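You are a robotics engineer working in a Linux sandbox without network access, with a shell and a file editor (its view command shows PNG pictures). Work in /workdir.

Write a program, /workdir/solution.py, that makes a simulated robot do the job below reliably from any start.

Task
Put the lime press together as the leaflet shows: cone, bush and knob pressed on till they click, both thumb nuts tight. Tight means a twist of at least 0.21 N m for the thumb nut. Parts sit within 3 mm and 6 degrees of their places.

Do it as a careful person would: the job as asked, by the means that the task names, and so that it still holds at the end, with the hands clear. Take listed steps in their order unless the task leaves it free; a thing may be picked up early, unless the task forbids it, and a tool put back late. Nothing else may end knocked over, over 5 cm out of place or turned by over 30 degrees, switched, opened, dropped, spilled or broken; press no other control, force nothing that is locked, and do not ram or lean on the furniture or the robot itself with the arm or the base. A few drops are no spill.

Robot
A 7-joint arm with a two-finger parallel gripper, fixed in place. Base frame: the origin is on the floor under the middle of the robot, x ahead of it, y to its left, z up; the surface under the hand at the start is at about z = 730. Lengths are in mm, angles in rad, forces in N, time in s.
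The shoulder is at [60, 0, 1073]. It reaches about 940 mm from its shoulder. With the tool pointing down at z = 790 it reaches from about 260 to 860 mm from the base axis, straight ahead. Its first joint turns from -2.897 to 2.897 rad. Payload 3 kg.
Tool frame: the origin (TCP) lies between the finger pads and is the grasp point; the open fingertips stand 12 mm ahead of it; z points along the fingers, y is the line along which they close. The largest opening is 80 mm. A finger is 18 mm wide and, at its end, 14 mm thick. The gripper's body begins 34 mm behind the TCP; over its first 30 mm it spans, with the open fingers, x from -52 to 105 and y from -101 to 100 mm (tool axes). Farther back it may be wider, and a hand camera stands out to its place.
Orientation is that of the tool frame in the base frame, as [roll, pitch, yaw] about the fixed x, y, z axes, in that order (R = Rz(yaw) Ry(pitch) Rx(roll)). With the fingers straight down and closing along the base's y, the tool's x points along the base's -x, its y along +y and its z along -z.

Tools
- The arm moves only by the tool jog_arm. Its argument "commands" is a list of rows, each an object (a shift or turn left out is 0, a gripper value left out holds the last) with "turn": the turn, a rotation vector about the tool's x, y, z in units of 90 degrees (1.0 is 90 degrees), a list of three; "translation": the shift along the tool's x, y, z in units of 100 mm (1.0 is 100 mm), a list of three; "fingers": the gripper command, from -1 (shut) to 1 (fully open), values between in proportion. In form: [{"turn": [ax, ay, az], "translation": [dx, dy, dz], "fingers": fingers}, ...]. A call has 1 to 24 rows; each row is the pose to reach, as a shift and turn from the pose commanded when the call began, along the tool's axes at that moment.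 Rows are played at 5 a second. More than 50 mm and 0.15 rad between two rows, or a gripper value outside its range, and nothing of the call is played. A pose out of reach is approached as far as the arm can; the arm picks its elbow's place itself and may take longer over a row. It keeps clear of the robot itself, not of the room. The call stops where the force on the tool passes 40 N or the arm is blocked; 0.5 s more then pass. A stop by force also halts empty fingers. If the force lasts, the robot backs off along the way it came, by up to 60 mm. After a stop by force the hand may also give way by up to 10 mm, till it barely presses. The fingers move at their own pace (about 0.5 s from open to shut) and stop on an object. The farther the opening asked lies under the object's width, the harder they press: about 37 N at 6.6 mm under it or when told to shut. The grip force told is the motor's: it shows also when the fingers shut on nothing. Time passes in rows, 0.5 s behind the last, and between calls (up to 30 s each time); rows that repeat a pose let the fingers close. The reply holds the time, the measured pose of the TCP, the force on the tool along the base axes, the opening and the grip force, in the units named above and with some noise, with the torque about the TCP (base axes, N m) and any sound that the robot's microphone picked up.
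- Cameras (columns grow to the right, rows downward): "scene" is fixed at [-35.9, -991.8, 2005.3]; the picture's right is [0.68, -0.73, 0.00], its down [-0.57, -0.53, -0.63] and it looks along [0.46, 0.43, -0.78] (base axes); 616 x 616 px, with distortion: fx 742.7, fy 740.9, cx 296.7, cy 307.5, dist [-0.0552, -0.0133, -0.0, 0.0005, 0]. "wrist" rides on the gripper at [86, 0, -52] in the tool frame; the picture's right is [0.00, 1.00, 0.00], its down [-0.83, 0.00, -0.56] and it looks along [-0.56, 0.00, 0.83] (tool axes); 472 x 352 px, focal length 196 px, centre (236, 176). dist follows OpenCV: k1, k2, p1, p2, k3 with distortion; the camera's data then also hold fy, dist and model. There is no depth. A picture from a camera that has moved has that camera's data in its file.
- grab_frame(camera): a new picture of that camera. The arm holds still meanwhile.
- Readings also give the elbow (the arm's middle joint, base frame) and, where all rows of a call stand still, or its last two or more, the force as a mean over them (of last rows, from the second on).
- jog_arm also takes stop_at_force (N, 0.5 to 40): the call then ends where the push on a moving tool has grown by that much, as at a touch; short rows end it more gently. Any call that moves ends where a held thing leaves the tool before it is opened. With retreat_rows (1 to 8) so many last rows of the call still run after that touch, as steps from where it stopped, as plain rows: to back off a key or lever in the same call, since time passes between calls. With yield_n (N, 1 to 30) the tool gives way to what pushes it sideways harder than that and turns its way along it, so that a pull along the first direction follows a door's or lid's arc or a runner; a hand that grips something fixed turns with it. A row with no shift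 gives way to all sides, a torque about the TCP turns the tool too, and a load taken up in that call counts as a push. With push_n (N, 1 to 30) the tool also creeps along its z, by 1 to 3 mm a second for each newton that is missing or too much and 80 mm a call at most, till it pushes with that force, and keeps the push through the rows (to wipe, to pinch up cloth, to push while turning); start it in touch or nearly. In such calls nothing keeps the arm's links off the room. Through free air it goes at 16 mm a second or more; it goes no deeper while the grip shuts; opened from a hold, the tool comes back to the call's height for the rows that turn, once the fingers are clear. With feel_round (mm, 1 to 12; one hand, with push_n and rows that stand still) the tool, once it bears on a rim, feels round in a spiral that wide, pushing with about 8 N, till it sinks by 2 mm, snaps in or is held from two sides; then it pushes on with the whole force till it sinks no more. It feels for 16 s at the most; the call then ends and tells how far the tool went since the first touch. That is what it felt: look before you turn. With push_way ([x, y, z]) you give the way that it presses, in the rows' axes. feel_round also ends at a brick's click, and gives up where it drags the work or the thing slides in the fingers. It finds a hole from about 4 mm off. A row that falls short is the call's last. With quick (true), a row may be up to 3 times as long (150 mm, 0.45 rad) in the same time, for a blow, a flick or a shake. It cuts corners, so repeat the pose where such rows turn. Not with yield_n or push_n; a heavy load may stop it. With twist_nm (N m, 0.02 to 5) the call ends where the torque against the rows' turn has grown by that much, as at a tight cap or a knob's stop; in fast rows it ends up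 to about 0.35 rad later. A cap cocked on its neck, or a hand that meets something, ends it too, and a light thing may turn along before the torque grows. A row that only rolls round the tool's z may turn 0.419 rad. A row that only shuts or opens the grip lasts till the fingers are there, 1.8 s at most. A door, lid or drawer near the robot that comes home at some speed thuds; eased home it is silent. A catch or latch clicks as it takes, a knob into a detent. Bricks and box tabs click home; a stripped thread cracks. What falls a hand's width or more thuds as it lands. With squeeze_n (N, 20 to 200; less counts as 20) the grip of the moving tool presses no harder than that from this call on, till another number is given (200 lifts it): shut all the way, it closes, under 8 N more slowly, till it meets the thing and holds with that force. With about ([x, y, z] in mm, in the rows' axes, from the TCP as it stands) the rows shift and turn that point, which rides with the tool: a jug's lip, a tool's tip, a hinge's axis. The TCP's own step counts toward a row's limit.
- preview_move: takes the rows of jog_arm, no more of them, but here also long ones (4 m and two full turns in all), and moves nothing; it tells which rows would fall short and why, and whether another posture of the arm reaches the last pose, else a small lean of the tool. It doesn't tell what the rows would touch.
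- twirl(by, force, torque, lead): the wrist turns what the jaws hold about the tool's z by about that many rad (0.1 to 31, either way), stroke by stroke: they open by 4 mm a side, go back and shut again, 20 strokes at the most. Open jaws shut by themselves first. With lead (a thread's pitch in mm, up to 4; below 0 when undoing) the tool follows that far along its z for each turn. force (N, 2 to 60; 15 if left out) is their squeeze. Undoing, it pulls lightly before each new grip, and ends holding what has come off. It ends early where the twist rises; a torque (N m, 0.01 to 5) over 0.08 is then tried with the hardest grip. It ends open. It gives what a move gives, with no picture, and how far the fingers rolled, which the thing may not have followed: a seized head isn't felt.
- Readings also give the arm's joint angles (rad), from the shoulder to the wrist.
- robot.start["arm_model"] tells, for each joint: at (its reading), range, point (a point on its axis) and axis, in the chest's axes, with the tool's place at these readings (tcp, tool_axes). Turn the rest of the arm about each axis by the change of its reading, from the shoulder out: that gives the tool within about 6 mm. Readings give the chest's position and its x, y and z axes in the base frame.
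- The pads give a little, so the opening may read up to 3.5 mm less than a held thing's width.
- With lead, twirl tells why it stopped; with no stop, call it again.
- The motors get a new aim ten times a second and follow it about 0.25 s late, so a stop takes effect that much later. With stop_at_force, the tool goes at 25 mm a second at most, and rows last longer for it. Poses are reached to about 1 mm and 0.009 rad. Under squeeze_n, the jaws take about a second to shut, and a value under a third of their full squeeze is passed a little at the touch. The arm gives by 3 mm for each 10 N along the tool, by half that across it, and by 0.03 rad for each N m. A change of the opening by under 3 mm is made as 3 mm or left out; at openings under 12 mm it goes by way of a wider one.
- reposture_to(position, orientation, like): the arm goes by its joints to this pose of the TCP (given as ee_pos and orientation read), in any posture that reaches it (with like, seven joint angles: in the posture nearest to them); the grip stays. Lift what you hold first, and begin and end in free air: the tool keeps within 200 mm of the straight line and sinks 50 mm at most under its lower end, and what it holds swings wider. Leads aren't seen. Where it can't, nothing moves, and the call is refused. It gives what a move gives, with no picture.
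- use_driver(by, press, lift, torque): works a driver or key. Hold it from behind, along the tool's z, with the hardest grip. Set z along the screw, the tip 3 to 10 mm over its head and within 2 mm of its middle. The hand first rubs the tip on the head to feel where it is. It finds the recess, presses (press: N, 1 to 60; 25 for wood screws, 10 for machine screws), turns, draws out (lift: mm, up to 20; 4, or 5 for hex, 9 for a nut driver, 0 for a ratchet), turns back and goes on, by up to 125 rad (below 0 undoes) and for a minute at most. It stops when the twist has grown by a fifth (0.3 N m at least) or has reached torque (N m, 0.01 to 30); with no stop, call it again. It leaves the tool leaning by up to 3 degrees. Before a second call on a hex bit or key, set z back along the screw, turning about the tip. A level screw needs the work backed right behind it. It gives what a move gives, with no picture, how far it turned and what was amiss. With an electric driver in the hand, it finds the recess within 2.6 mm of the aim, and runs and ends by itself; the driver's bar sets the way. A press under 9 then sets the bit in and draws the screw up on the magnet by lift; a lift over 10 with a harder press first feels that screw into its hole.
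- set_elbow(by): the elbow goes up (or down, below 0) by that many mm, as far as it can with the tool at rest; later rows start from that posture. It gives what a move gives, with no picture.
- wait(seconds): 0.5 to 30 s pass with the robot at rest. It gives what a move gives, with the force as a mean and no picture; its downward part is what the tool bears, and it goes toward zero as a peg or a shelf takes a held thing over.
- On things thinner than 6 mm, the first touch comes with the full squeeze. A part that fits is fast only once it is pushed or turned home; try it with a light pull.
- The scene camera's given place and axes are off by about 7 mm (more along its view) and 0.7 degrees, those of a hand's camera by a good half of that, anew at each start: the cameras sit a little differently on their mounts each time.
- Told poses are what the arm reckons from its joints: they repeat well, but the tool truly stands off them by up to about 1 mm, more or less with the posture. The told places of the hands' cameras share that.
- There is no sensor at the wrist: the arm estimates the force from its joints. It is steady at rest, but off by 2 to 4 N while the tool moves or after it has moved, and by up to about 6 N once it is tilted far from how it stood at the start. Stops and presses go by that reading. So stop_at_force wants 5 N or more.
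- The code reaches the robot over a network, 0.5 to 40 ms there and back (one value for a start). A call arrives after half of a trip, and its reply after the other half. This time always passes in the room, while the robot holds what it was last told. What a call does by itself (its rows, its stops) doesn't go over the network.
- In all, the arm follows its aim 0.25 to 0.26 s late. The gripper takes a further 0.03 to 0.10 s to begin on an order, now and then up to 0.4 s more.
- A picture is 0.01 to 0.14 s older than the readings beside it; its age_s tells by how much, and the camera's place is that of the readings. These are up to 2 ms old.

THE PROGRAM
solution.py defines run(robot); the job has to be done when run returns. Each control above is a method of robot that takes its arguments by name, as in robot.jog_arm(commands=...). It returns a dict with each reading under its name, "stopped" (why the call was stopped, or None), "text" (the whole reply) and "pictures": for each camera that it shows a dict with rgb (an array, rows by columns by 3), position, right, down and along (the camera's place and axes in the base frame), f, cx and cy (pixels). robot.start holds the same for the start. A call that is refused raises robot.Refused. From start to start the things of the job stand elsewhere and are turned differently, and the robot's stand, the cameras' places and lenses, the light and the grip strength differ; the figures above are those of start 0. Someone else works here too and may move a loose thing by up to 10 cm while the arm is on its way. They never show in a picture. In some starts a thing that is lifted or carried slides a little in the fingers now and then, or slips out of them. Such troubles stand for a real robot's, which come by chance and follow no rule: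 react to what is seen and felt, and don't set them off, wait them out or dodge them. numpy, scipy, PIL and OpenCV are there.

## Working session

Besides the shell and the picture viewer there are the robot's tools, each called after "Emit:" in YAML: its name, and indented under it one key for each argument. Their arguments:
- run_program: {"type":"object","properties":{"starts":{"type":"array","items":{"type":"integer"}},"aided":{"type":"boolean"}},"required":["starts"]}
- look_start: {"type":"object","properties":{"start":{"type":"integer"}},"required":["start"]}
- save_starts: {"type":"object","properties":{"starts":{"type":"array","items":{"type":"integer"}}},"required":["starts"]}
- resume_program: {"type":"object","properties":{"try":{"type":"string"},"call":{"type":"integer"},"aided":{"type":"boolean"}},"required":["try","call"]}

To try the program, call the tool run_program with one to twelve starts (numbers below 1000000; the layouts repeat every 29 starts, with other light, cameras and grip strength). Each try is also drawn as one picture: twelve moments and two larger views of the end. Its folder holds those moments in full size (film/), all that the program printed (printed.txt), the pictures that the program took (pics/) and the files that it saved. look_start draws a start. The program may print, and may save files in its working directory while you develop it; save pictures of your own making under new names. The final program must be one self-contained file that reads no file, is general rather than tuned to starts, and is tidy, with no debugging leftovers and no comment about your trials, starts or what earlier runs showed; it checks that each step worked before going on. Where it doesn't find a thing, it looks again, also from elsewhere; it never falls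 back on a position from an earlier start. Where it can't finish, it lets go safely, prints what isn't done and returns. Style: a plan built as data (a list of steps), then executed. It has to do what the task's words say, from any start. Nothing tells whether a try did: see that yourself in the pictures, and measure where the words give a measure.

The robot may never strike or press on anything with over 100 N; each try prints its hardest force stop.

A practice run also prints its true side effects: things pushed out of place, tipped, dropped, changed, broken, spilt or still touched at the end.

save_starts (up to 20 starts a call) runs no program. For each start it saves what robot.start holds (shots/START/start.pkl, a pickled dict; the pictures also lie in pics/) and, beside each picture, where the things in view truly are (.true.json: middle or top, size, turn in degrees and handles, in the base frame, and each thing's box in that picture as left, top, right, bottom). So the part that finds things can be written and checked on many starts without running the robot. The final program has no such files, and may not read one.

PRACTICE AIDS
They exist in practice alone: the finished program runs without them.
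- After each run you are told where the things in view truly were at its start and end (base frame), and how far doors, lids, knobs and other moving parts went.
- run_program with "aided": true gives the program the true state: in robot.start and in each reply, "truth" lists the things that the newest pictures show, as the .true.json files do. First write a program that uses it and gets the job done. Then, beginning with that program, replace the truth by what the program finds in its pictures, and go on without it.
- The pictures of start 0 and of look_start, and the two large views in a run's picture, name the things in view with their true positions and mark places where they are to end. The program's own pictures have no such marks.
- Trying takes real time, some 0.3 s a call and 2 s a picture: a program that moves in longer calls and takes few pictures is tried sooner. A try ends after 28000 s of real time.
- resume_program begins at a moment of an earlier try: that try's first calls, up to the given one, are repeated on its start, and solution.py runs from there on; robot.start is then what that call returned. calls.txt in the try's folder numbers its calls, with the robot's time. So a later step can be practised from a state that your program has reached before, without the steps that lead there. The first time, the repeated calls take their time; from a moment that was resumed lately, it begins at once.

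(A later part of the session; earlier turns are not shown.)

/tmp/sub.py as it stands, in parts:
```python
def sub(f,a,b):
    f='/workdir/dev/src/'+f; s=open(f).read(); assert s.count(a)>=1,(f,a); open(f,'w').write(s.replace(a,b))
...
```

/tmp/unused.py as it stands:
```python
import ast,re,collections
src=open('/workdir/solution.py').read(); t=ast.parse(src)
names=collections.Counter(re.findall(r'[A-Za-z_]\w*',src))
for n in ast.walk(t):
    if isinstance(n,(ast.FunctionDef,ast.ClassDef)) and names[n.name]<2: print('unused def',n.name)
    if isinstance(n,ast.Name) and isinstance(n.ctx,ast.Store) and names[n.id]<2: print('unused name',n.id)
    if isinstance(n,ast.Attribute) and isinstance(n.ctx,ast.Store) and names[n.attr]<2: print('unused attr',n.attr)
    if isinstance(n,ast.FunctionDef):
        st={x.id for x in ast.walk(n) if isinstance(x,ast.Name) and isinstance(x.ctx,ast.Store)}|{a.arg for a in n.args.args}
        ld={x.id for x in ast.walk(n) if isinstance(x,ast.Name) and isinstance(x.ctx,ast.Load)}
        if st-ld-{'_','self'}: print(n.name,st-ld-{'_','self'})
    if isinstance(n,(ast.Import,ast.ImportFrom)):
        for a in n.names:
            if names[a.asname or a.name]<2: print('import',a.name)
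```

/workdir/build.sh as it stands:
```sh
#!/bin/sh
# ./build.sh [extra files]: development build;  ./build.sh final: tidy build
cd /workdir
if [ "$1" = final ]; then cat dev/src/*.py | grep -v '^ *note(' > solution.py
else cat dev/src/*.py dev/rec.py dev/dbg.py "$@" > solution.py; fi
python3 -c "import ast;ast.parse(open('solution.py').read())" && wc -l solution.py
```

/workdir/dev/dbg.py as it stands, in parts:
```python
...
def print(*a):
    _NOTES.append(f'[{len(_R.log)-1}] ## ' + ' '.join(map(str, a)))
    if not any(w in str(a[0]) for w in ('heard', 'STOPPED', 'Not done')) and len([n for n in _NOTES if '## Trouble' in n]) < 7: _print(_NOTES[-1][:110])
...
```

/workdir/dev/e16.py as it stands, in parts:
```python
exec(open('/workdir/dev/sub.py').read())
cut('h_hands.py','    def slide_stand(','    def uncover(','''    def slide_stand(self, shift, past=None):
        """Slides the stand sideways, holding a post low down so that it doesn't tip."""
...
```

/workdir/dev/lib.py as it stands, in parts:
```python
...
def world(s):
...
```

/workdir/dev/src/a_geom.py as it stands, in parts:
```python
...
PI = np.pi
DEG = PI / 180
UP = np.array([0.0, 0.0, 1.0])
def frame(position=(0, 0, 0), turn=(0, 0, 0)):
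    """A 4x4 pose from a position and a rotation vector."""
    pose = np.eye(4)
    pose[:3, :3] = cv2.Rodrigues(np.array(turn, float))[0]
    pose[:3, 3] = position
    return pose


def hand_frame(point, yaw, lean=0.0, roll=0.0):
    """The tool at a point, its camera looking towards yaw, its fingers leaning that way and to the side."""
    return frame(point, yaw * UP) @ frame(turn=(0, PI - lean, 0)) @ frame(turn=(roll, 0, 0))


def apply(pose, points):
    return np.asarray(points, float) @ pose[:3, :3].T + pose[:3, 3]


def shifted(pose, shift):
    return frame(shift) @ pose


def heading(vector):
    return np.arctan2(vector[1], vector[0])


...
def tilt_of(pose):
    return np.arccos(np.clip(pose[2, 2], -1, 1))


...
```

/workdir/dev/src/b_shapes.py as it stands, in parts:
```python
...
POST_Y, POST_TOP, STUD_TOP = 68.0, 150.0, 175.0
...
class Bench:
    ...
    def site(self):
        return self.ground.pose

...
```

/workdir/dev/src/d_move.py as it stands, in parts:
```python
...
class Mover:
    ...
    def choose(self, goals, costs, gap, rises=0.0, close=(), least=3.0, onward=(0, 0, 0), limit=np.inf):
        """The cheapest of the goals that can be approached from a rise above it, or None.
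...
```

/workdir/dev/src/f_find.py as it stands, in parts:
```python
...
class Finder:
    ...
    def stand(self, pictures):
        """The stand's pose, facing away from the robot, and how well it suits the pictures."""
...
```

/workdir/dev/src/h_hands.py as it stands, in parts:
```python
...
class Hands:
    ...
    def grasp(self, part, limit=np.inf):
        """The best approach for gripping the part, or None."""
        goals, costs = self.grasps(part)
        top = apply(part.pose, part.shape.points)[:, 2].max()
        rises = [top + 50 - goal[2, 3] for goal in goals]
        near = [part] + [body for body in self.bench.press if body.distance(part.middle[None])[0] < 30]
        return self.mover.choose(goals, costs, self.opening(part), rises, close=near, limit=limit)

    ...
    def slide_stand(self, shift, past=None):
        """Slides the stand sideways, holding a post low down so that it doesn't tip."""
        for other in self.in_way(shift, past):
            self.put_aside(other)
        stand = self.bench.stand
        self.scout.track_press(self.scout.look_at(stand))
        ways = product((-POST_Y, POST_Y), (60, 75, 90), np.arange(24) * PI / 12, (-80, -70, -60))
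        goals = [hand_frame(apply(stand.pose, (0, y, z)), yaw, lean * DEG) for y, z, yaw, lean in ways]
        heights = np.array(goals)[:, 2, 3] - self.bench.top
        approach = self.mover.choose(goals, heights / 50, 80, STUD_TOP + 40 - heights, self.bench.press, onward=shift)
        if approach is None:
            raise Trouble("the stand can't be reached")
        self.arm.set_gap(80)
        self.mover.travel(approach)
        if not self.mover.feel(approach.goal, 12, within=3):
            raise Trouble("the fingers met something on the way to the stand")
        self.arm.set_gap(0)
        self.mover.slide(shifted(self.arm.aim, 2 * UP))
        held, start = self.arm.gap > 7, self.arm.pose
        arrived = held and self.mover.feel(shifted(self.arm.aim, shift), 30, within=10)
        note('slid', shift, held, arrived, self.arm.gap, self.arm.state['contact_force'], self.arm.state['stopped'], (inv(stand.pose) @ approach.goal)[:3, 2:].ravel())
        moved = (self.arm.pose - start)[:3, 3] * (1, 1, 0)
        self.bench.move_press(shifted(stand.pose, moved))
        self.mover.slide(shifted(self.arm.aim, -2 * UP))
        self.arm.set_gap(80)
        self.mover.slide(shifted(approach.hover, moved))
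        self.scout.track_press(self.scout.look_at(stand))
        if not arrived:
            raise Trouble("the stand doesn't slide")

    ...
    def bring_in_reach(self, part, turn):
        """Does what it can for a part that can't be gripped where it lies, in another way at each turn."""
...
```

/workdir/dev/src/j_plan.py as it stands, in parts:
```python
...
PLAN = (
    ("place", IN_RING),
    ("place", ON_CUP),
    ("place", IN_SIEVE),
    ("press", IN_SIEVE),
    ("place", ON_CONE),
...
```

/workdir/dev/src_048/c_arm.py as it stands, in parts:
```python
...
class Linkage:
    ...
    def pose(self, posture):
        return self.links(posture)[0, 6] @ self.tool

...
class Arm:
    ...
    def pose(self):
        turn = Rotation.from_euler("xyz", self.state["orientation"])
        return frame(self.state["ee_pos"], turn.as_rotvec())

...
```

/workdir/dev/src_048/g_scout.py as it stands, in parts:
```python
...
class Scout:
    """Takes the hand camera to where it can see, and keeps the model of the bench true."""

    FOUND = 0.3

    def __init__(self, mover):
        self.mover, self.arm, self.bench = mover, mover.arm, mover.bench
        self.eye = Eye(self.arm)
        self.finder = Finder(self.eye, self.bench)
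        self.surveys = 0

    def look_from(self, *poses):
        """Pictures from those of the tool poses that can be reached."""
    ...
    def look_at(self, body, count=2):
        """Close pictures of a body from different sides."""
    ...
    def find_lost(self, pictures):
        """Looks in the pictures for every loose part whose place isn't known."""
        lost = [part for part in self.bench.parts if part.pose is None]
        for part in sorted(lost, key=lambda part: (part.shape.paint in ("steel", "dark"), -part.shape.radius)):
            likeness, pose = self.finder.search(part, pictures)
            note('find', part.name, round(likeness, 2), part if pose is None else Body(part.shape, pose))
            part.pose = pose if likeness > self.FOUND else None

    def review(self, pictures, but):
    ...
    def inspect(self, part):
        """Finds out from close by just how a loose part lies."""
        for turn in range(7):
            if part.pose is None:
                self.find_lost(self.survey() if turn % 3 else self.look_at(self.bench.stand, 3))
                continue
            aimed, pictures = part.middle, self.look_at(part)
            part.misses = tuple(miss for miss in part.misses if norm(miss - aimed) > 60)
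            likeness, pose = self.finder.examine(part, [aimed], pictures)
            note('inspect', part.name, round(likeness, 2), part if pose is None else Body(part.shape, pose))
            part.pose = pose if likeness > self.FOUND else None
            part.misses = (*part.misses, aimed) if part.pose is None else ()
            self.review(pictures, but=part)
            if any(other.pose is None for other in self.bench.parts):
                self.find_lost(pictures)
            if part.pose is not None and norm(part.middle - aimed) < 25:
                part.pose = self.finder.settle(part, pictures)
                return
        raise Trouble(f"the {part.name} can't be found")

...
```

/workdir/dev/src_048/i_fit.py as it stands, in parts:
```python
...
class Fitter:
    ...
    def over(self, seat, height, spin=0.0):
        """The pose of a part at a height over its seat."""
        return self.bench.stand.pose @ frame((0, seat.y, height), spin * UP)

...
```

```bash
cd /workdir; cat dev/src/b_shapes.py | sed -n 60,139p; cat /tmp/t13.py; cat dev/src/d_move.py
```

```text
    block((-52, -25), (-18, 18), (-54, -96)),
    block((74, 112), (-16, 16), (-44, -77)),
    block((72, 96), (-9, 9), (-70, -112), far=((28, 52), (-9, 9))),
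    lathe((45, -100), (45, -160), count=24),
    block((-28, 28), (-105, -45), (-108, -152), step=15)])


@dataclass(frozen=True)
class Seat:
    """Where a part belongs. Heights are those of the part's foot above the stand's."""
    part: str
    onto: str               # what the part has to be lined up with
    entry: float            # the height at which it meets that
    height: float           # the height at which it ends
    proud: float = 0.0      # how far above that it rests till it is made fast
    y: float = 0.0          # its place across the stand
    peeks: tuple = (0,)     # sideways shifts from which the camera sees past it


@dataclass(eq=False)
class Part(Body):
    """A part of the kit. Its pose is None while it isn't known."""
    name: str
    width: float            # between the fingers
    waist: float            # the height of that width above its foot
    hold: float             # the TCP's height above its foot in a straight grip
    ends: tuple = (0, 180)  # the tilts, in degrees, at which it can stand
    lies: float = 90        # and the one at which it lies
    round: bool = True
    seat: Seat = None
    fast: bool = False
    misses: tuple = ()      # places where it seemed to be but wasn't

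    @property
    def rolls(self):
        return self.round and abs(self.pose[2, 2]) < 0.7


class Bench:
    """What is known of the bench: where its fixed things, the stand and the parts are."""

    def __init__(self, parts):
        self.parts = parts
        self.ground, self.surrounds = Body(GROUND, None), Body(SURROUNDS, None)
        self.stand = Body(STAND, None)

    @property
    def site(self):
        return self.ground.pose

    @property
    def top(self):
        """The board's height, as the arm reckons it."""
        return BOARD_TOP if self.site is None else self.site[2, 3]

    def set_site(self, pose):
        self.ground.pose = self.surrounds.pose = self.stand.pose = pose

    @property
    def press(self):
        return [self.stand] + [part for part in self.parts if part.seat]

    def part_in(self, seat):
        return next((part for part in self.parts if part.seat is seat), None)

    def move_press(self, pose):
        change = pose @ inv(self.stand.pose)
        for body in self.press:
            body.pose = change @ body.pose

    def things(self, but=()):
        return [body for body in (self.stand, *self.parts) if body.pose is not None and body not in but]

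    def levels(self, point, doubt=25.0):
        """The heights at which something near the point may be standing."""
        x, y, _ = apply(inv(self.site), point)
        inside = min(x - BOARD_X[0], y - BOARD_Y[0], BOARD_Y[1] - y)
        return [self.top] * bool(inside > -doubt) + [self.top - BOARD_THICKNESS] * bool(inside < doubt)


exec(open('/workdir/dev/lib.py').read())
class Stop(Exception): pass
for s in map(int,sys.argv[1:]) if sys.argv[1:] else range(29):
    f=world(s)
    if f is None: continue
    f.mover.perch=f.mover.choose([frame(f.mover.linkage.shoulder,heading(f.bench.site[:3,0])*UP)@hand_frame((380,0,100),0)],0,80); out=f"{s}:"; t0=time.time(); site=f.bench.site
    for act,seat in PLAN:
        if act!='place': continue
        loose=[p for p in f.bench.parts if p.name==seat.part and not p.seat and p.pose is not None]
        if not loose: continue
        p=min(loose,key=lambda p:norm(p.middle-f.over(seat,0)[:3,3]))
        for k in range(4):
            a=f.hands.grasp(p)
            if a is None or a.cost>0.8 or k: out+=f'  {p.name} {apply(inv(site),p.middle).round()[:2]} t{tilt_of(p.pose)/DEG:.0f} '+('NONE' if a is None else f'c{a.cost:.1f} l{(PI-tilt_of(a.goal))/DEG:.0f}')
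            if a: break
            ch=f.mover.choose; got=[]
            def spy(*a,**k):
                r=ch(*a,**k)
                if r and 'onward' in k: got.append((r,k['onward'])); raise Stop
                return r
            f.mover.choose=spy
            try: f.hands.draw_out(p,f.hands.pulls(p)[0])
            except Stop: out+=f' DRAW c{got[0][0].cost:.1f} ->'; p.pose=shifted(p.pose,got[0][1])
            except Trouble: out+=' NODRAW'; break
            finally: f.mover.choose=ch
        p.seat=seat; p.pose=f.over(seat,seat.height,PI/2)
    print(out,f'[{time.time()-t0:.0f}s]',flush=True)
# ---------------------------------------------------------------- moving without touching

@dataclass(eq=False)
class Approach:
    """A tool pose, the hover pose that leads straight to it, and the arm's posture there."""
    goal: np.ndarray
    hover: np.ndarray
    posture: np.ndarray
    cost: float


class Mover:
    """Chooses and makes moves that keep the arm, the hand and its load clear of known bodies."""

    LEVERS = np.array([800, 800, 500, 550, 250, 250, 130])
    SWIVELS = (0, -0.45, 0.45, -0.9, 0.9)
    RISES = (0, 30, 60, 90, 120, 160, 220, 300)
    MARGINS = (16, 9, 4)

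    def __init__(self, arm, bench):
        self.arm, self.bench, self.linkage = arm, bench, Linkage(arm.robot.start)
        self.load = self.grip = self.perch = self.target = None
        self.failures = []

    @property
    def ground(self):
        return [] if self.bench.site is None else [self.bench.ground]

    def obstacles(self, but=()):
        return [] if self.bench.site is None else [self.bench.surrounds, *self.bench.things((self.load, *but))]

    def hand_points(self, gap, laden=True):
        points = [HAND_POINTS] + [solid.points for solid in finger_solids(gap)]
        if laden and self.load:
            points.append(apply(self.grip, self.load.shape.points))
        return np.vstack(points)

    def choose(self, goals, costs, gap, rises=0.0, close=(), least=3.0, onward=(0, 0, 0), limit=np.inf):
        """The cheapest of the goals that can be approached from a rise above it, or None.

        The hand may come very near the ground and the close bodies, and its load may touch them.
        It must also be free to make the onward shift from the goal, taking the close bodies along.
        Goals like those that have led to trouble cost more.
        """
        goals = np.array(goals)
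        costs, rises = (np.broadcast_to(values, len(goals)) for values in (costs, rises))
        for failure in self.failures:
            costs = costs + np.exp(-np.square((goals - failure) / (0.6, 0.6, 0.6, 30)).sum((1, 2)))
        starts = [self.perch.posture, self.arm.posture] if self.perch else [self.arm.posture]
        hand, laden = self.hand_points(gap, laden=False), self.hand_points(gap)
        others = self.obstacles(but=close)

        def penalty(measure, batch, close=close):
            checks = (others, laden), (close, hand), (self.ground, hand)
            room, near, above = (measure(batch, *check) for check in checks)
            fits = (room >= least) & (np.minimum(near, above) >= 0.8)
            return np.where(fits, 1.2 * ramp(room, 18, 3) ** 2 + 0.5 * ramp(near, 12, 1) ** 2, np.inf)

        best, shut_in = Approach(None, None, None, limit), set()
        for batch in np.array_split(np.argsort(costs), len(goals) // 32 + 1):
            if costs[batch[0]] > best.cost - 0.05:
                break
            batch = batch[costs[batch] + penalty(clearance, goals[batch]) < best.cost]
            if not len(batch):
                continue
            batch, swivels = (grid.ravel() for grid in np.meshgrid(batch, self.SWIVELS))
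            postures, reached = self.linkage.reach(goals[batch], self.linkage.seeds(goals[batch], swivels))
            efforts = costs[batch] + 0.3 * np.abs(swivels) + 0.03 * norm(postures - self.arm.posture, axis=1)
            bounds = np.where(reached, efforts + penalty(self.linkage.clearance, postures), np.inf)
            for i in np.argsort(bounds):
                if bounds[i] >= best.cost - 0.05 or batch[i] in shut_in:
                    continue
                goal, rise = goals[batch[i]], rises[batch[i]] * UP
                (up, can_rise), (on, can_shift) = (self.linkage.track(postures[i], way) for way in (rise, onward))
                total = efforts[i] + max(*penalty(self.linkage.clearance, up), *penalty(self.linkage.clearance, on, ()))
                if total < best.cost and can_rise.all() and can_shift.all():
                    if any(self.route(start, up[-1], laden) for start in starts):
                        best = Approach(goal, shifted(goal, rise), up[-1], total)
                    else:
                        shut_in.add(batch[i])
        return best if best.goal is not None else None

    def route(self, start, end, points):
        """A way between postures, or None: the shifts out from both ends, and the posture to swing to."""
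        bodies = self.ground + self.obstacles()

        def room(postures):
            return self.linkage.clearance(postures, bodies, points)

        def exits(posture):
            inward = (self.linkage.shoulder - self.linkage.pose(posture)[:3, 3])[:2]
            options = []
            for way in (UP, np.append(0.6 * inward / norm(inward), 0.8)):
                path, reached = self.linkage.track(posture, self.RISES[-1] * way)
                rooms = room(path)
                free = reached & (rooms >= min(3, rooms[0] - 1.5))
                options.append([(rise * way, path[rise // 10], rooms[rise // 10])
                                for rise in self.RISES if free[1:rise // 10 + 1].all()])
            return max(options, key=len)

        def is_free(first, last, margin):
            count = int(np.abs(first - last) @ self.LEVERS / max(margin, 6)) + 2
            return all(room(np.linspace(first, last, n)[1:-1]).min() >= margin for n in (8, count + 1))

        if room([start, end]).min() >= self.MARGINS[0] and is_free(start, end, self.MARGINS[0]):
            return np.zeros(3), np.zeros(3), end
        pairs = sorted(product(exits(start), exits(end)), key=lambda pair: norm([pair[0][0], pair[1][0]]))
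        hemmed = max(min(up[2], down[2]) for up, down in pairs)
        for margin in self.MARGINS if hemmed > 5 else (hemmed - 1.5,):
            for up, down in pairs:
                if min(up[2], down[2]) >= margin and is_free(up[1], down[1], margin):
                    return up[0], down[0], down[1]
        return None

    def travel(self, approach):
        """Goes to the approach's hover pose, by way of the perch if there is no nearer way."""
        points = self.hand_points(self.arm.gap)
        route = self.route(self.arm.posture, approach.posture, points)
        if route is None and self.perch not in (None, approach):
            self.travel(self.perch)
            route = self.route(self.arm.posture, approach.posture, points)
        self.target = approach.goal
        if route is None:
            raise Trouble("there is no free way for the arm")
        rise, sink, posture = route
        self.slide(shifted(self.arm.aim, rise))
        self.swing(shifted(approach.hover, sink), posture)
        self.slide(approach.hover)

    def swing(self, goal, posture):
        """Swings the joints to the posture, in halves wherever the tool's way or its tilt would bow."""
        postures = np.linspace(self.arm.posture, posture, 5)
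        poses = self.linkage.links(postures)[:, 6] @ self.linkage.tool
        chord = np.linspace(poses[0], poses[-1], 5)
        ups = chord[:, 2, :3] / norm(chord[:, 2, :3], axis=1, keepdims=True)
        if norm((poses - chord)[2, :3, 3]) < 120 and norm(poses[:, 2, :3] - ups, axis=1).max() < 0.04:
            try:
                return self.check(self.arm.swing(goal, posture))
            except Refusal:
                if np.abs(posture - postures[2]).max() < 0.1:
                    return self.slide(goal)
        self.swing(poses[2], postures[2])
        return self.swing(goal, posture)

    def slide(self, goal, step=30.0):
        if not np.allclose(goal, self.arm.aim):
            self.check(self.arm.slide(goal, step))

    def feel(self, goal, force=8.0, within=0.0):
        """Moves gently towards the goal; tells whether it got there, or within so much, before a touch."""
        finished = self.arm.slide(goal, 4.0, stop_at_force=force)
        self.check_load()
        return finished or norm((self.arm.pose - goal)[:3, 3]) < within

    def check(self, finished):
        self.check_load()
        if not finished:
            raise Trouble(f"a move ended early: {self.arm.state['stopped']}")

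    def check_load(self):
        if self.load and (self.arm.gap < 4 or self.arm.stopped_by("left the tool")):
            lost, self.load = self.load, None
            lost.pose = None
            raise Trouble(f"the {lost.name} slipped out of the fingers")
```

```bash
cd /workdir; cat > /tmp/e17.py <<'EOF'
exec(open('/workdir/dev/sub.py').read())
sub('g_scout.py', '''    FOUND = 0.3
''', '''    FOUND, FOUND_AGAIN = 0.3, 0.2
''')
sub('g_scout.py', '''            aimed, pictures = part.middle, self.look_at(part)
            part.misses''', '''            aimed, pictures = part.middle, self.look_at(part)
            again = part.shape.paint != "steel" and any(norm(miss - aimed) < 20 for miss in part.misses)
            part.misses''')
sub('g_scout.py', '''            part.pose = pose if likeness > self.FOUND else None
            part.misses = (*''', '''            part.pose = pose if likeness > (self.FOUND_AGAIN if again else self.FOUND) else None
            part.misses = (*''')
sub('h_hands.py', '''        heights = np.array(goals)[:, 2, 3] - self.bench.top
        approach = self.mover.choose(goals, heights / 50, 80, STUD_TOP + 40 - heights, self.bench.press, onward=shift)
''', '''        spots = np.array(goals)[:, :3, 3] - stand.pose[:3, 3]
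        costs = spots[:, 2] / 50 + (spots @ shift < 0)
        approach = self.mover.choose(goals, costs, 80, STUD_TOP + 40 - spots[:, 2], self.bench.press, onward=shift)
''')
sub('h_hands.py', '''"""Slides the stand sideways, holding a post low down so that it doesn't tip."""''', '''"""Slides the stand sideways by a post, best the leading one, held low down so that it doesn't tip."""''')
EOF
python3 /tmp/e17.py; sed -n 1,58p dev/src/b_shapes.py; grep -n "likeness < 0.2" dev/src/*.py
cat > /tmp/t13.py <<'EOF'
exec(open('/workdir/dev/lib.py').read())
class Stop(Exception): pass
for s in map(int,sys.argv[1:]) if sys.argv[1:] else range(29):
    f=world(s)
    if f is None: continue
    f.mover.perch=f.mover.choose([frame(f.mover.linkage.shoulder,heading(f.bench.site[:3,0])*UP)@hand_frame((380,0,100),0)],0,80); out=f"{s}:"; t0=time.time(); site=f.bench.site
    for act,seat in PLAN:
        if act!='place': continue
        loose=[p for p in f.bench.parts if p.name==seat.part and not p.seat and p.pose is not None]
        if not loose: continue
        p=min(loose,key=lambda p:norm(p.middle-f.over(seat,0)[:3,3]))
        for k in range(4):
            a=f.hands.grasp(p)
            if a is None or a.cost>1.8 or k: out+=f'  {p.name} {apply(inv(site),p.middle).round()[:2]} t{tilt_of(p.pose)/DEG:.0f} '+('NONE' if a is None else f'c{a.cost:.1f} l{(PI-tilt_of(a.goal))/DEG:.0f}')
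            if a: break
            ch=f.mover.choose; got=[]
            def spy(*a,**k):
                r=ch(*a,**k)
                if r and 'onward' in k: got.append((r,k['onward'])); raise Stop('draw')
                return r
            def aside(o): raise Stop('aside '+o.name)
            def slide(*a,**k): raise Stop('STAND')
            f.mover.choose=spy; f.hands.put_aside=aside; f.hands.slide_stand=slide
            try: f.hands.bring_in_reach(p,k)
            except Stop as e:
                if got: out+=f' DRAW c{got[0][0].cost:.1f} ->'; p.pose=shifted(p.pose,got[0][1])
                else: out+=f' {e}'; break
            except Trouble: out+=' NODRAW'; break
            finally: f.mover.choose=ch
        p.seat=seat; p.pose=f.over(seat,seat.height,PI/2)
    print(out,f'[{time.time()-t0:.0f}s]',flush=True)
EOF
./build.sh; nproc; (for g in "0 1 2 3 4 5 6" "7 8 9 10 11 12 13" "14 15 16 17 18 19 20" "21 22 23 24 25 26 27 28"; do timeout 550 python3 /tmp/t13.py $g & done; wait)
```

```text
# ---------------------------------------------------------------- the kit, the bench and the hand

BOARD_TOP, BOARD_THICKNESS = 742.0, 12.0
POST_Y, POST_TOP, STUD_TOP = 68.0, 150.0, 175.0
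STUD_PROFILE = (4, POST_TOP), (4, STUD_TOP - 1), (3, STUD_TOP)

STAND = Shape(
    Solid(np.vstack([rounded_plate(54.8, 84.8, 20.6, z) for z in (1.6, 13.2)]), "green"),
    *(Solid(lathe((7, 14), (7, POST_TOP), y=y)) for y in (-POST_Y, POST_Y)),
    *(Solid(lathe(*STUD_PROFILE, y=y)) for y in (-POST_Y, POST_Y)))
STUD = Shape(Solid(lathe(*STUD_PROFILE)))
CUP = Shape(Solid(lathe((28.2, 0), (29.2, 1), (29.2, 59.6))), rims=[Rim(ring(25.7, 59.6))])
SIEVE = Shape(Solid(lathe((25.2, 0), (25.2, 7.7)), "orange"), Solid(lathe((29, 7.7), (29, 23.8)), "orange", hollow=14))
CONE = Shape(Solid(lathe((17.9, 0), (17.9, 16.5), (14.9, 25), (9.4, 32), (0.5, 37)), "gold"))
PLUNGER = Shape(Solid(lathe((24.4, 0), (24.4, 38.2), (22.2, 42.2))), Solid(lathe((5, 42.2), (5, 125))),
                rims=[Rim(ring(21.2, 0), -1)])
BAR = Shape(Solid(block((-85, 85), (-16, 16), (0, 12)), "green"),
            rims=[Rim(ring(r, 12, x=x)) for r, x in ((4.3, -POST_Y), (8.8, 0), (4.3, POST_Y))])
BUSH = Shape(Solid(lathe((8.6, 0), (8.6, 10)), "gold"), Solid(lathe((13.9, 10), (13.9, 21)), "gold"),
             rims=[Rim(ring(5.4, 21)), Rim(ring(5.4, 0), -1)])
NUT = Shape(Solid(lathe((8.5, 0), (8.5, 5.1)), "dark"), Solid(lathe((14.7, 5.1), (14.7, 17)), "dark"),
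            rims=[Rim(ring(4.2, 17)), Rim(ring(4.2, 0), -1)])
KNOB = Shape(Solid(lathe((12, 0), (12, 9)), "red"),
             Solid(lathe((12, 9), (18.9, 13.5), (18.9, 25.4), (12.6, 31)), "red"), rims=[Rim(ring(5.2, 0), -1)])

# The bench, from the foot of the stand: x towards the back wall, y to the left.
BOARD_X, BOARD_Y = (-200, 160), (-430, 430)
GROUND = Shape(Solid(corners(BOARD_X, BOARD_Y, (-60, 0))),
               Solid(corners((-430, 200), (-900, 500), (-60, -BOARD_THICKNESS))))
SURROUNDS = Shape(
    Solid(corners((149, 200), BOARD_Y, (-60, 14))),
    Solid(lathe((6, -60), (6, 18), x=-90, y=-260)),
    Solid(corners((174, 400), (-1200, 700), (-700, 1200))),
    Solid(corners((-1200, 400), (492, 700), (-700, 1200))),
    Solid(np.vstack([corners((-98, 200), (-880, -434), (-12,)), corners((56, 200), (-880, -434), (254,))])))


FINGERTIP = 12.0


def finger_solids(gap):
    """The fingers in the tool's frame, at an opening."""
    def across(side, inner, outer):
        return side * (gap / 2 + inner), side * (gap / 2 + outer)

    return [solid for s in (-1, 1) for solid in (
        Solid(block((-9, 9), across(s, 0, 14), (FINGERTIP, -9), step=7)),
        Solid(block((-9, 9), across(s, 5, 15), (-5, -36), far=((-11, 11), across(s, 1, 28)), step=8)))]


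def pads(gap):
    """The black pads of the fingers, as the camera sees them."""
    return Shape(*(Solid(corners((-7.8, 9.2), (s * (gap / 2 - 0.4), s * (gap / 2 + 9.2)), (-5.9, 9.4)), "dark")
                   for s in (-1, 1)))


PALM = Solid(block((-20, 20), (-100, 100), (-34, -100), far=((-32, 32), (-103, 103))))
HAND_POINTS = np.vstack([
dev/src/h_hands.py:62:        if likeness < 0.2 or norm(shift) > 5:
1897 solution.py
2
0:  bush [-254.  -71.] t180 c15.5 l21  thumb nut [   0. -406.] t0 c3.3 l28 [30s]
14:  plunger [103. 176.] t0 c2.1 l7  thumb nut [  59. -119.] t0 c2.8 l21 [38s]
21:  cross bar [  21. -399.] t0 NONE DRAW c1.6 ->  cross bar [ -25. -288.] t0 c0.9 l0 [44s]
1:  thumb nut [  46. -363.] t0 c2.6 l21 [21s]
7:  cross bar [  70. -240.] t0 NONE DRAW c0.9 ->  cross bar [  55. -203.] t0 c1.0 l0  bush [-218.  -39.] t90 c4.3 l21 [55s]
23:  cup [109. 377.] t0 c4.4 l35  knob [-282.  -81.] t180 c13.9 l56 [32s]
24:  cross bar [ -25. -152.] t0 c3.0 l28 [20s]
15:  cross bar [  92. -261.] t0 NONE DRAW c1.0 ->  cross bar [ -19. -307.] t0 c0.1 l0 [68s]
8:  cross bar [  40. -328.] t0 NONE DRAW c1.2 ->  cross bar [  40. -248.] t0 c0.1 l0  thumb nut [  29. -120.] t0 c2.7 l21 [55s]
17:  plunger [124. 108.] t0 c2.2 l21 [27s]
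19:  thumb nut [-212.   13.] t44 c3.7 l0  thumb nut [ 124. -312.] t0 c2.7 l14  knob [ -59. -408.] t0 c2.7 l49 [35s]
9:  cup [121.   0.] t0 c2.9 l7  plunger [123. 321.] t0 c2.3 l14  cross bar [  26. -117.] t0 NONE DRAW c1.6 ->  cross bar [  26. -237.] t0 c0.3 l0  bush [-250. -101.] t180 c15.5 l21  thumb nut [  67. -376.] t0 c3.7 l42 [99s]
10:  bush [ -65. -409.] t0 c2.6 l28 [28s]
20:  cup [ 66. 378.] t0 c2.4 l28  cross bar [  70. -240.] t0 NONE aside thumb nut [74s]
2:  cup [112. 330.] t0 c2.4 l28  cross bar [  67. -331.] t0 NONE DRAW c0.9 ->  cross bar [  -7. -300.] t0 c0.1 l0  thumb nut [ 128. -122.] t0 NONE DRAW c3.6 ->  thumb nut [  43. -207.] t0 c0.4 l0 [321s]
3:  cup [ 86. 387.] t0 c2.6 l28  cross bar [  70. -169.] t0 c3.2 l28  thumb nut [  69. -358.] t0 c2.9 l42 [27s]
25:  cross bar [  36. -326.] t0 NONE DRAW c0.9 ->  cross bar [   5. -252.] t0 c0.1 l0  bush [-219. -126.] t90 c4.2 l21  thumb nut [ 117. -145.] t0 NONE DRAW c2.7 ->  thumb nut [   6. -191.] t0 c0.3 l0  thumb nut [-212.  -41.] t36 c2.4 l7 [314s]
4:  plunger [ 74. 357.] t0 c2.1 l7  thumb nut [  25. -340.] t0 c2.6 l14 [21s]
5:  plunger [112. 302.] t0 c2.3 l28  cross bar [ 119. -122.] t0 NONE aside thumb nut [39s]
6:  cup [120. -48.] t0 c3.0 l7 [27s]
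12:  cross bar [   3. -346.] t0 c5.1 l49  thumb nut [ 121. -133.] t0 NONE DRAW c3.1 ->  thumb nut [  10. -179.] t0 c0.4 l0 [276s]
13: [14s]
26:  plunger [122. 281.] t0 c2.2 l14  thumb nut [ 134. -176.] t0 NONE DRAW c2.9 ->  thumb nut [  23. -222.] t0 c0.2 l0 [135s]
```

```bash
cd /workdir; ./build.sh final; awk 'length>120' solution.py; python3 /tmp/unused.py; grep -n "note" solution.py; python3 -c "import ast;ast.parse(open('solution.py').read())"; sed -n 1,40p solution.py; cp solution.py dev/final_063.py; cp -r dev/src dev/src_063
```

```text
1817 solution.py
"""Puts the lime press together in the leaflet's order.

The hand camera is calibrated on the stand. Parts are found by fitting their outlines to its
pictures, moves are checked against a model of the bench, and every step is checked by touch,
sound and sight. Lengths are in mm, angles in rad, forces in N.
"""
from copy import copy
from dataclasses import dataclass
from functools import cached_property, partial
from itertools import product

import cv2
import numpy as np
from numpy.linalg import inv, norm
from scipy import ndimage
from scipy.spatial.transform import Rotation

# ---------------------------------------------------------------- geometry

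PI = np.pi
DEG = PI / 180
UP = np.array([0.0, 0.0, 1.0])


def frame(position=(0, 0, 0), turn=(0, 0, 0)):
    """A 4x4 pose from a position and a rotation vector."""
    pose = np.eye(4)
    pose[:3, :3] = cv2.Rodrigues(np.array(turn, float))[0]
    pose[:3, 3] = position
    return pose


def hand_frame(point, yaw, lean=0.0, roll=0.0):
    """The tool at a point, its camera looking towards yaw, its fingers leaning that way and to the side."""
    return frame(point, yaw * UP) @ frame(turn=(0, PI - lean, 0)) @ frame(turn=(roll, 0, 0))


def apply(pose, points):
    return np.asarray(points, float) @ pose[:3, :3].T + pose[:3, 3]
```

Emit:
run_program:
  starts: [1033,1034,1035,1036,1037,1038,1039,1040,1041,1042]

```text
start 1033: the program ran to its end; ended at 895 s after 401 calls; force stops 0; side effects: none; picture: runs/063_start1033/film.png
truly, at the start (base frame, mm): steel juice cup middle [363.0, 668.0, 772.0], turned -128.0 degrees; pip sieve middle [325.0, 480.0, 754.0], turned 108.0 degrees; plunger middle [288.0, 767.0, 804.0], turned -72.0 degrees; cross bar middle [782.0, 386.0, 748.0], turned -46.0 degrees; ribbed cone middle [259.0, 629.0, 760.0], turned -58.0 degrees; guide bush middle [610.0, 211.0, 752.0], turned -135.0 degrees; thumb nut middle [545.0, 285.0, 750.0], turned -78.0 degrees; thumb nut middle [618.0, 365.0, 750.0], turned -51.0 degrees; push knob middle [675.0, 184.0, 757.0], turned -121.0 degrees; press stand middle [482.0, 553.0, 829.0], turned -45.0 degrees; white board middle [468.0, 539.0, 742.0], turned -45.0 degrees
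truly, at the end (base frame, mm): steel juice cup middle [484.0, 553.0, 786.0], turned -113.0 degrees; pip sieve middle [484.0, 553.0, 820.0], turned 153.0 degrees; plunger middle [483.0, 554.0, 884.0], turned -90.0 degrees; cross bar middle [483.0, 553.0, 898.0], turned -46.0 degrees; guide bush middle [483.0, 553.0, 905.0], turned 149.0 degrees; thumb nut middle [435.0, 601.0, 912.0], turned -83.0 degrees; thumb nut middle [530.0, 504.0, 912.0], turned -54.0 degrees; push knob middle [483.0, 554.0, 952.0], turned -92.0 degrees
The lime press is put together.

start 1034: the program ran to its end; ended at 1989 s after 994 calls; force stops 0; side effects: press nut on the floor; picture: runs/063_start1034/film.png
truly, at the start (base frame, mm): steel juice cup middle [757.0, 336.0, 772.0], turned -40.0 degrees; pip sieve middle [546.0, -152.0, 754.0], turned -67.0 degrees; plunger middle [729.0, 132.0, 804.0], turned -134.0 degrees; cross bar middle [661.0, -292.0, 748.0], turned 60.0 degrees; ribbed cone middle [539.0, 111.0, 760.0], turned 55.0 degrees; guide bush middle [542.0, 8.0, 752.0], turned -26.0 degrees; thumb nut middle [470.0, -37.0, 742.0], turned 116.0 degrees; thumb nut middle [806.0, -362.0, 750.0], turned 170.0 degrees; push knob middle [623.0, -458.0, 757.0], turned -96.0 degrees; press stand middle [682.0, -50.0, 829.0], turned -90.0 degrees; white board middle [662.0, -50.0, 742.0], turned -90.0 degrees
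truly, at the end (base frame, mm): steel juice cup middle [682.0, -52.0, 786.0], turned -55.0 degrees; pip sieve middle [682.0, -52.0, 820.0], turned -67.0 degrees; plunger middle [682.0, -51.0, 884.0], turned -149.0 degrees; cross bar middle [682.0, -51.0, 898.0], turned 89.0 degrees; guide bush middle [682.0, -51.0, 905.0], turned 83.0 degrees; thumb nut middle [681.0, -119.0, 912.0], turned 148.0 degrees; push knob middle [623.0, -458.0, 757.0], turned -96.0 degrees
Trouble: the cross bar slipped out of the fingers
Trouble: the bush slipped out of the fingers
Trouble: the thumb nut slipped out of the fingers
Trouble: the thumb nut slipped out of the fingers
Trouble: the thumb nut can't be found
Trouble: the thumb nut can't be found
Trouble: the thumb nut can't be found
Trouble: the thumb nut can't be found
Trouble: the thumb nut can't be found
Trouble: the thumb nut can't be found
Trouble: the thumb nut can't be found
Trouble: the thumb nut can't be found
Not done: place the thumb nut
Not done: tighten the thumb nut
Not done: place the knob
Not done: press the knob

start 1035: the program ran to its end; ended at 1354 s after 634 calls; force stops 0; side effects: none; picture: runs/063_start1035/film.png
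truly, at the start (base frame, mm): steel juice cup middle [404.0, 795.0, 772.0], turned 173.0 degrees; pip sieve middle [535.0, 385.0, 754.0], turned -110.0 degrees; plunger middle [462.0, 693.0, 804.0], turned -30.0 degrees; cross bar middle [843.0, 362.0, 748.0], turned -45.0 degrees; guide bush middle [797.0, 250.0, 752.0], turned 13.0 degrees; thumb nut middle [819.0, 184.0, 750.0], turned -20.0 degrees; thumb nut middle [771.0, 310.0, 750.0], turned 143.0 degrees; push knob middle [680.0, 226.0, 757.0], turned -125.0 degrees
truly, at the end (base frame, mm): steel juice cup middle [625.0, 481.0, 786.0], turned 112.0 degrees; pip sieve middle [625.0, 482.0, 820.0], turned -155.0 degrees; plunger middle [624.0, 482.0, 884.0], turned -46.0 degrees; cross bar middle [624.0, 482.0, 898.0], turned -45.0 degrees; guide bush middle [624.0, 482.0, 905.0], turned 30.0 degrees; thumb nut middle [672.0, 433.0, 912.0], turned -34.0 degrees; thumb nut middle [576.0, 530.0, 912.0], turned 129.0 degrees; push knob middle [624.0, 482.0, 952.0], turned -109.0 degrees
Trouble: the plunger slipped out of the fingers
Trouble: the bush slipped out of the fingers
The lime press is put together.

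start 1036: the program ran to its end; ended at 876 s after 384 calls; force stops 0; side effects: none; picture: runs/063_start1036/film.png
truly, at the start (base frame, mm): steel juice cup middle [654.0, 349.0, 772.0], turned -91.0 degrees; pip sieve middle [568.0, 345.0, 754.0], turned 67.0 degrees; plunger middle [659.0, 183.0, 804.0], turned -7.0 degrees; cross bar middle [703.0, -349.0, 748.0], turned -173.0 degrees; ribbed cone middle [518.0, 40.0, 760.0], turned -137.0 degrees; guide bush middle [633.0, -184.0, 752.0], turned 163.0 degrees; thumb nut middle [522.0, -266.0, 750.0], turned -37.0 degrees; thumb nut middle [786.0, -256.0, 750.0], turned 102.0 degrees; push knob middle [590.0, -86.0, 757.0], turned 113.0 degrees; press stand middle [682.0, 50.0, 829.0], turned -90.0 degrees; white board middle [662.0, 50.0, 742.0], turned -90.0 degrees
truly, at the end (base frame, mm): steel juice cup middle [681.0, 49.0, 786.0], turned -76.0 degrees; pip sieve middle [681.0, 49.0, 820.0], turned 21.0 degrees; plunger middle [682.0, 50.0, 884.0], turned -22.0 degrees; cross bar middle [682.0, 50.0, 898.0], turned -91.0 degrees; guide bush middle [682.0, 50.0, 905.0], turned -167.0 degrees; thumb nut middle [682.0, 118.0, 912.0], turned -8.0 degrees; thumb nut middle [681.0, -18.0, 912.0], turned 161.0 degrees; push knob middle [682.0, 50.0, 952.0], turned 127.0 degrees
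The lime press is put together.

start 1037: the program ran to its end; ended at 1004 s after 456 calls; force stops 0; side effects: none; picture: runs/063_start1037/film.png
truly, at the start (base frame, mm): steel juice cup middle [761.0, 116.0, 772.0], turned -172.0 degrees; pip sieve middle [553.0, 34.0, 754.0], turned 97.0 degrees; plunger middle [769.0, 286.0, 804.0], turned -109.0 degrees; cross bar middle [716.0, -396.0, 748.0], turned 156.0 degrees; ribbed cone middle [573.0, 194.0, 760.0], turned -77.0 degrees; guide bush middle [624.0, -243.0, 752.0], turned -113.0 degrees; thumb nut middle [566.0, -48.0, 750.0], turned 41.0 degrees; thumb nut middle [801.0, -225.0, 750.0], turned -169.0 degrees; push knob middle [546.0, -311.0, 757.0], turned 1.0 degrees; press stand middle [682.0, -50.0, 829.0], turned -90.0 degrees; white board middle [662.0, -50.0, 742.0], turned -90.0 degrees
truly, at the end (base frame, mm): steel juice cup middle [682.0, -51.0, 786.0], turned 128.0 degrees; pip sieve middle [682.0, -51.0, 820.0], turned 96.0 degrees; plunger middle [682.0, -52.0, 884.0], turned -140.0 degrees; cross bar middle [682.0, -52.0, 898.0], turned -91.0 degrees; guide bush middle [682.0, -52.0, 905.0], turned -84.0 degrees; thumb nut middle [680.0, -120.0, 912.0], turned 16.0 degrees; thumb nut middle [682.0, 16.0, 912.0], turned -170.0 degrees; push knob middle [682.0, -52.0, 952.0], turned 37.0 degrees
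Trouble: the sieve isn't where it was
The lime press is put together.

start 1038: the program ran to its end; ended at 1153 s after 551 calls; force stops 0; side effects: none; picture: runs/063_start1038/film.png
truly, at the start (base frame, mm): steel juice cup middle [363.0, 826.0, 772.0], turned -128.0 degrees; pip sieve middle [271.0, 639.0, 754.0], turned -79.0 degrees; plunger middle [336.0, 712.0, 804.0], turned -24.0 degrees; cross bar middle [684.0, 352.0, 748.0], turned -177.0 degrees; ribbed cone middle [399.0, 454.0, 760.0], turned -42.0 degrees; guide bush middle [642.0, 188.0, 752.0], turned 10.0 degrees; thumb nut middle [433.0, 359.0, 750.0], turned -68.0 degrees; thumb nut middle [754.0, 263.0, 750.0], turned -52.0 degrees; push knob middle [411.0, 225.0, 745.0], turned 112.0 degrees
truly, at the end (base frame, mm): steel juice cup middle [555.0, 482.0, 786.0], turned -157.0 degrees; pip sieve middle [555.0, 482.0, 820.0], turned -168.0 degrees; plunger middle [554.0, 483.0, 884.0], turned -53.0 degrees; cross bar middle [554.0, 482.0, 898.0], turned 135.0 degrees; guide bush middle [554.0, 482.0, 905.0], turned 99.0 degrees; thumb nut middle [602.0, 434.0, 912.0], turned -163.0 degrees; thumb nut middle [505.0, 529.0, 912.0], turned -38.0 degrees; push knob middle [554.0, 483.0, 952.0], turned -142.0 degrees
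Trouble: the sieve slipped out of the fingers
Trouble: the cone isn't where it was
Trouble: the cross bar slipped out of the fingers
Trouble: the cross bar slipped out of the fingers
Trouble: the knob slipped out of the fingers
The lime press is put together.

start 1039: the program ran to its end; ended at 897 s after 406 calls; force stops 0; side effects: none; picture: runs/063_start1039/film.png
truly, at the start (base frame, mm): steel juice cup middle [798.0, 125.0, 772.0], turned -46.0 degrees; pip sieve middle [532.0, 146.0, 754.0], turned 127.0 degrees; plunger middle [683.0, 313.0, 804.0], turned -26.0 degrees; cross bar middle [657.0, -202.0, 748.0], turned -180.0 degrees; ribbed cone middle [554.0, 305.0, 760.0], turned 169.0 degrees; guide bush middle [550.0, -315.0, 752.0], turned -176.0 degrees; thumb nut middle [569.0, -463.0, 750.0], turned -179.0 degrees; thumb nut middle [680.0, -316.0, 750.0], turned 52.0 degrees; push knob middle [556.0, -404.0, 757.0], turned -10.0 degrees; press stand middle [682.0, -50.0, 829.0], turned -90.0 degrees; white board middle [662.0, -50.0, 742.0], turned -90.0 degrees
truly, at the end (base frame, mm): steel juice cup middle [682.0, -50.0, 786.0], turned -106.0 degrees; pip sieve middle [683.0, -51.0, 820.0], turned 172.0 degrees; plunger middle [683.0, -51.0, 884.0], turned -56.0 degrees; cross bar middle [683.0, -51.0, 898.0], turned -90.0 degrees; guide bush middle [683.0, -51.0, 905.0], turned -132.0 degrees; thumb nut middle [682.0, 18.0, 912.0], turned -164.0 degrees; thumb nut middle [681.0, -118.0, 912.0], turned 34.0 degrees; push knob middle [683.0, -51.0, 952.0], turned 19.0 degrees
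The lime press is put together.

start 1040: the program ran to its end; ended at 992 s after 475 calls; force stops 0; side effects: none; picture: runs/063_start1040/film.png
truly, at the start (base frame, mm): steel juice cup middle [765.0, 327.0, 772.0], turned 156.0 degrees; pip sieve middle [562.0, 88.0, 754.0], turned -29.0 degrees; plunger middle [786.0, 151.0, 804.0], turned 71.0 degrees; cross bar middle [768.0, -376.0, 748.0], turned -156.0 degrees; ribbed cone middle [661.0, 332.0, 760.0], turned 79.0 degrees; guide bush middle [513.0, -176.0, 744.0], turned 87.0 degrees; thumb nut middle [520.0, -91.0, 742.0], turned -95.0 degrees; thumb nut middle [849.0, -195.0, 750.0], turned 67.0 degrees; push knob middle [574.0, -384.0, 757.0], turned -15.0 degrees
truly, at the end (base frame, mm): steel juice cup middle [733.0, -51.0, 786.0], turned 140.0 degrees; pip sieve middle [733.0, -51.0, 820.0], turned -30.0 degrees; plunger middle [733.0, -50.0, 884.0], turned 56.0 degrees; cross bar middle [733.0, -51.0, 898.0], turned -90.0 degrees; guide bush middle [733.0, -51.0, 905.0], turned -15.0 degrees; thumb nut middle [732.0, -118.0, 912.0], turned -81.0 degrees; thumb nut middle [732.0, 18.0, 912.0], turned 95.0 degrees; push knob middle [733.0, -50.0, 952.0], turned 16.0 degrees
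Trouble: there is no free way for the arm
Trouble: there is no free way for the arm
The lime press is put together.

start 1041: the program ran to its end; ended at 954 s after 425 calls; force stops 0; side effects: none; picture: runs/063_start1041/film.png
truly, at the start (base frame, mm): steel juice cup middle [704.0, 211.0, 772.0], turned 16.0 degrees; pip sieve middle [537.0, 25.0, 754.0], turned -164.0 degrees; plunger middle [804.0, 281.0, 804.0], turned -33.0 degrees; cross bar middle [702.0, -286.0, 748.0], turned 41.0 degrees; ribbed cone middle [564.0, 347.0, 760.0], turned -79.0 degrees; guide bush middle [565.0, -208.0, 752.0], turned -146.0 degrees; thumb nut middle [616.0, 154.0, 750.0], turned -27.0 degrees; thumb nut middle [817.0, -176.0, 750.0], turned 52.0 degrees; push knob middle [538.0, -93.0, 757.0], turned -144.0 degrees; press stand middle [682.0, 0.0, 829.0], turned -90.0 degrees; white board middle [662.0, 0.0, 742.0], turned -90.0 degrees
truly, at the end (base frame, mm): steel juice cup middle [682.0, -1.0, 786.0], turned 31.0 degrees; pip sieve middle [682.0, -1.0, 820.0], turned -165.0 degrees; plunger middle [683.0, -1.0, 884.0], turned -63.0 degrees; cross bar middle [683.0, -1.0, 898.0], turned 90.0 degrees; guide bush middle [683.0, -1.0, 905.0], turned -117.0 degrees; thumb nut middle [683.0, 68.0, 912.0], turned -87.0 degrees; thumb nut middle [682.0, -68.0, 912.0], turned -56.0 degrees; push knob middle [683.0, -1.0, 952.0], turned -130.0 degrees
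The lime press is put together.

start 1042: the program ran to its end; ended at 869 s after 374 calls; force stops 0; side effects: none; picture: runs/063_start1042/film.png
truly, at the start (base frame, mm): steel juice cup middle [605.0, -519.0, 772.0], turned -108.0 degrees; pip sieve middle [523.0, -374.0, 754.0], turned -102.0 degrees; plunger middle [708.0, -373.0, 804.0], turned -89.0 degrees; cross bar middle [264.0, -767.0, 748.0], turned -50.0 degrees; ribbed cone middle [605.0, -245.0, 760.0], turned 74.0 degrees; guide bush middle [63.0, -701.0, 752.0], turned 96.0 degrees; thumb nut middle [115.0, -652.0, 750.0], turned -77.0 degrees; thumb nut middle [288.0, -661.0, 750.0], turned 122.0 degrees; push knob middle [95.0, -757.0, 757.0], turned -173.0 degrees; press stand middle [412.0, -553.0, 829.0], turned -135.0 degrees; white board middle [397.0, -539.0, 742.0], turned -135.0 degrees
truly, at the end (base frame, mm): steel juice cup middle [412.0, -553.0, 786.0], turned -168.0 degrees; pip sieve middle [412.0, -553.0, 820.0], turned -101.0 degrees; plunger middle [413.0, -553.0, 884.0], turned -119.0 degrees; cross bar middle [413.0, -553.0, 898.0], turned 45.0 degrees; guide bush middle [413.0, -553.0, 905.0], turned 66.0 degrees; thumb nut middle [460.0, -505.0, 912.0], turned -91.0 degrees; thumb nut middle [363.0, -601.0, 912.0], turned 54.0 degrees; push knob middle [413.0, -553.0, 952.0], turned -154.0 degrees
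The lime press is put together.
```

View /workdir/runs/063_start1034/film.png

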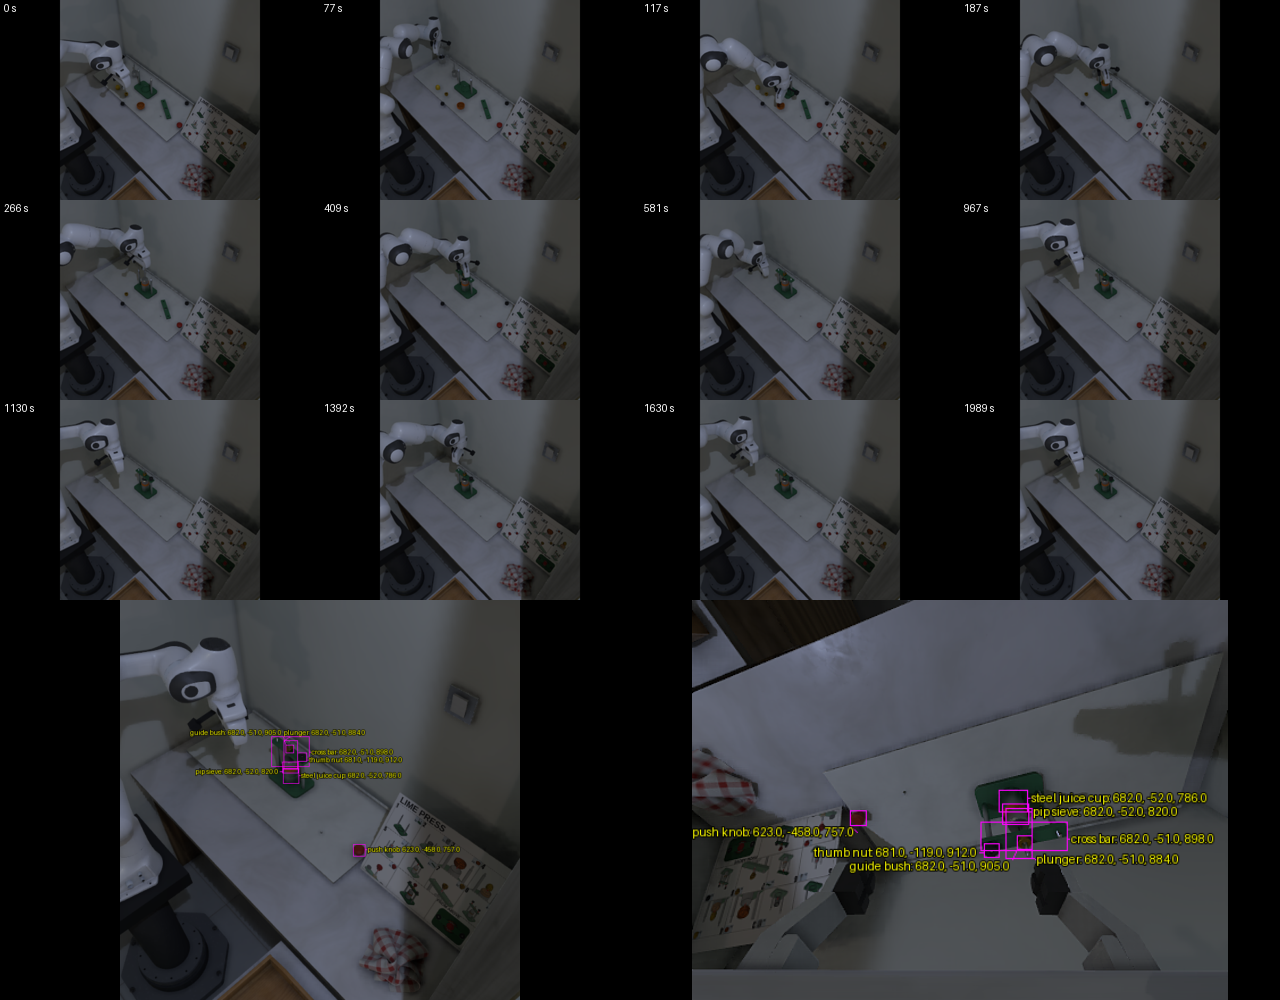

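```bash
cd /workdir; ls runs/063_start1034; cat runs/063_start1034/printed.txt | head -30; grep -n -i "left the tool\|thud\|heard" runs/063_start1034/calls.txt | cut -c1-260 | head -20; head -5 runs/063_start1034/calls.txt | cut -c1-400
```

```text
calls.txt
film
film.png
pics
printed.txt
solution.py
Trouble: the cross bar slipped out of the fingers
Trouble: the bush slipped out of the fingers
Trouble: the thumb nut slipped out of the fingers
Trouble: the thumb nut slipped out of the fingers
Trouble: the thumb nut can't be found
Trouble: the thumb nut can't be found
Trouble: the thumb nut can't be found
Trouble: the thumb nut can't be found
Trouble: the thumb nut can't be found
Trouble: the thumb nut can't be found
Trouble: the thumb nut can't be found
Trouble: the thumb nut can't be found
Not done: place the thumb nut
Not done: tighten the thumb nut
Not done: place the knob
Not done: press the knob
1 0.9 s jog_arm
2 2.1 s reposture_to
3 2.2 s grab_frame
4 3.6 s reposture_to
5 4.3 s jog_arm
```

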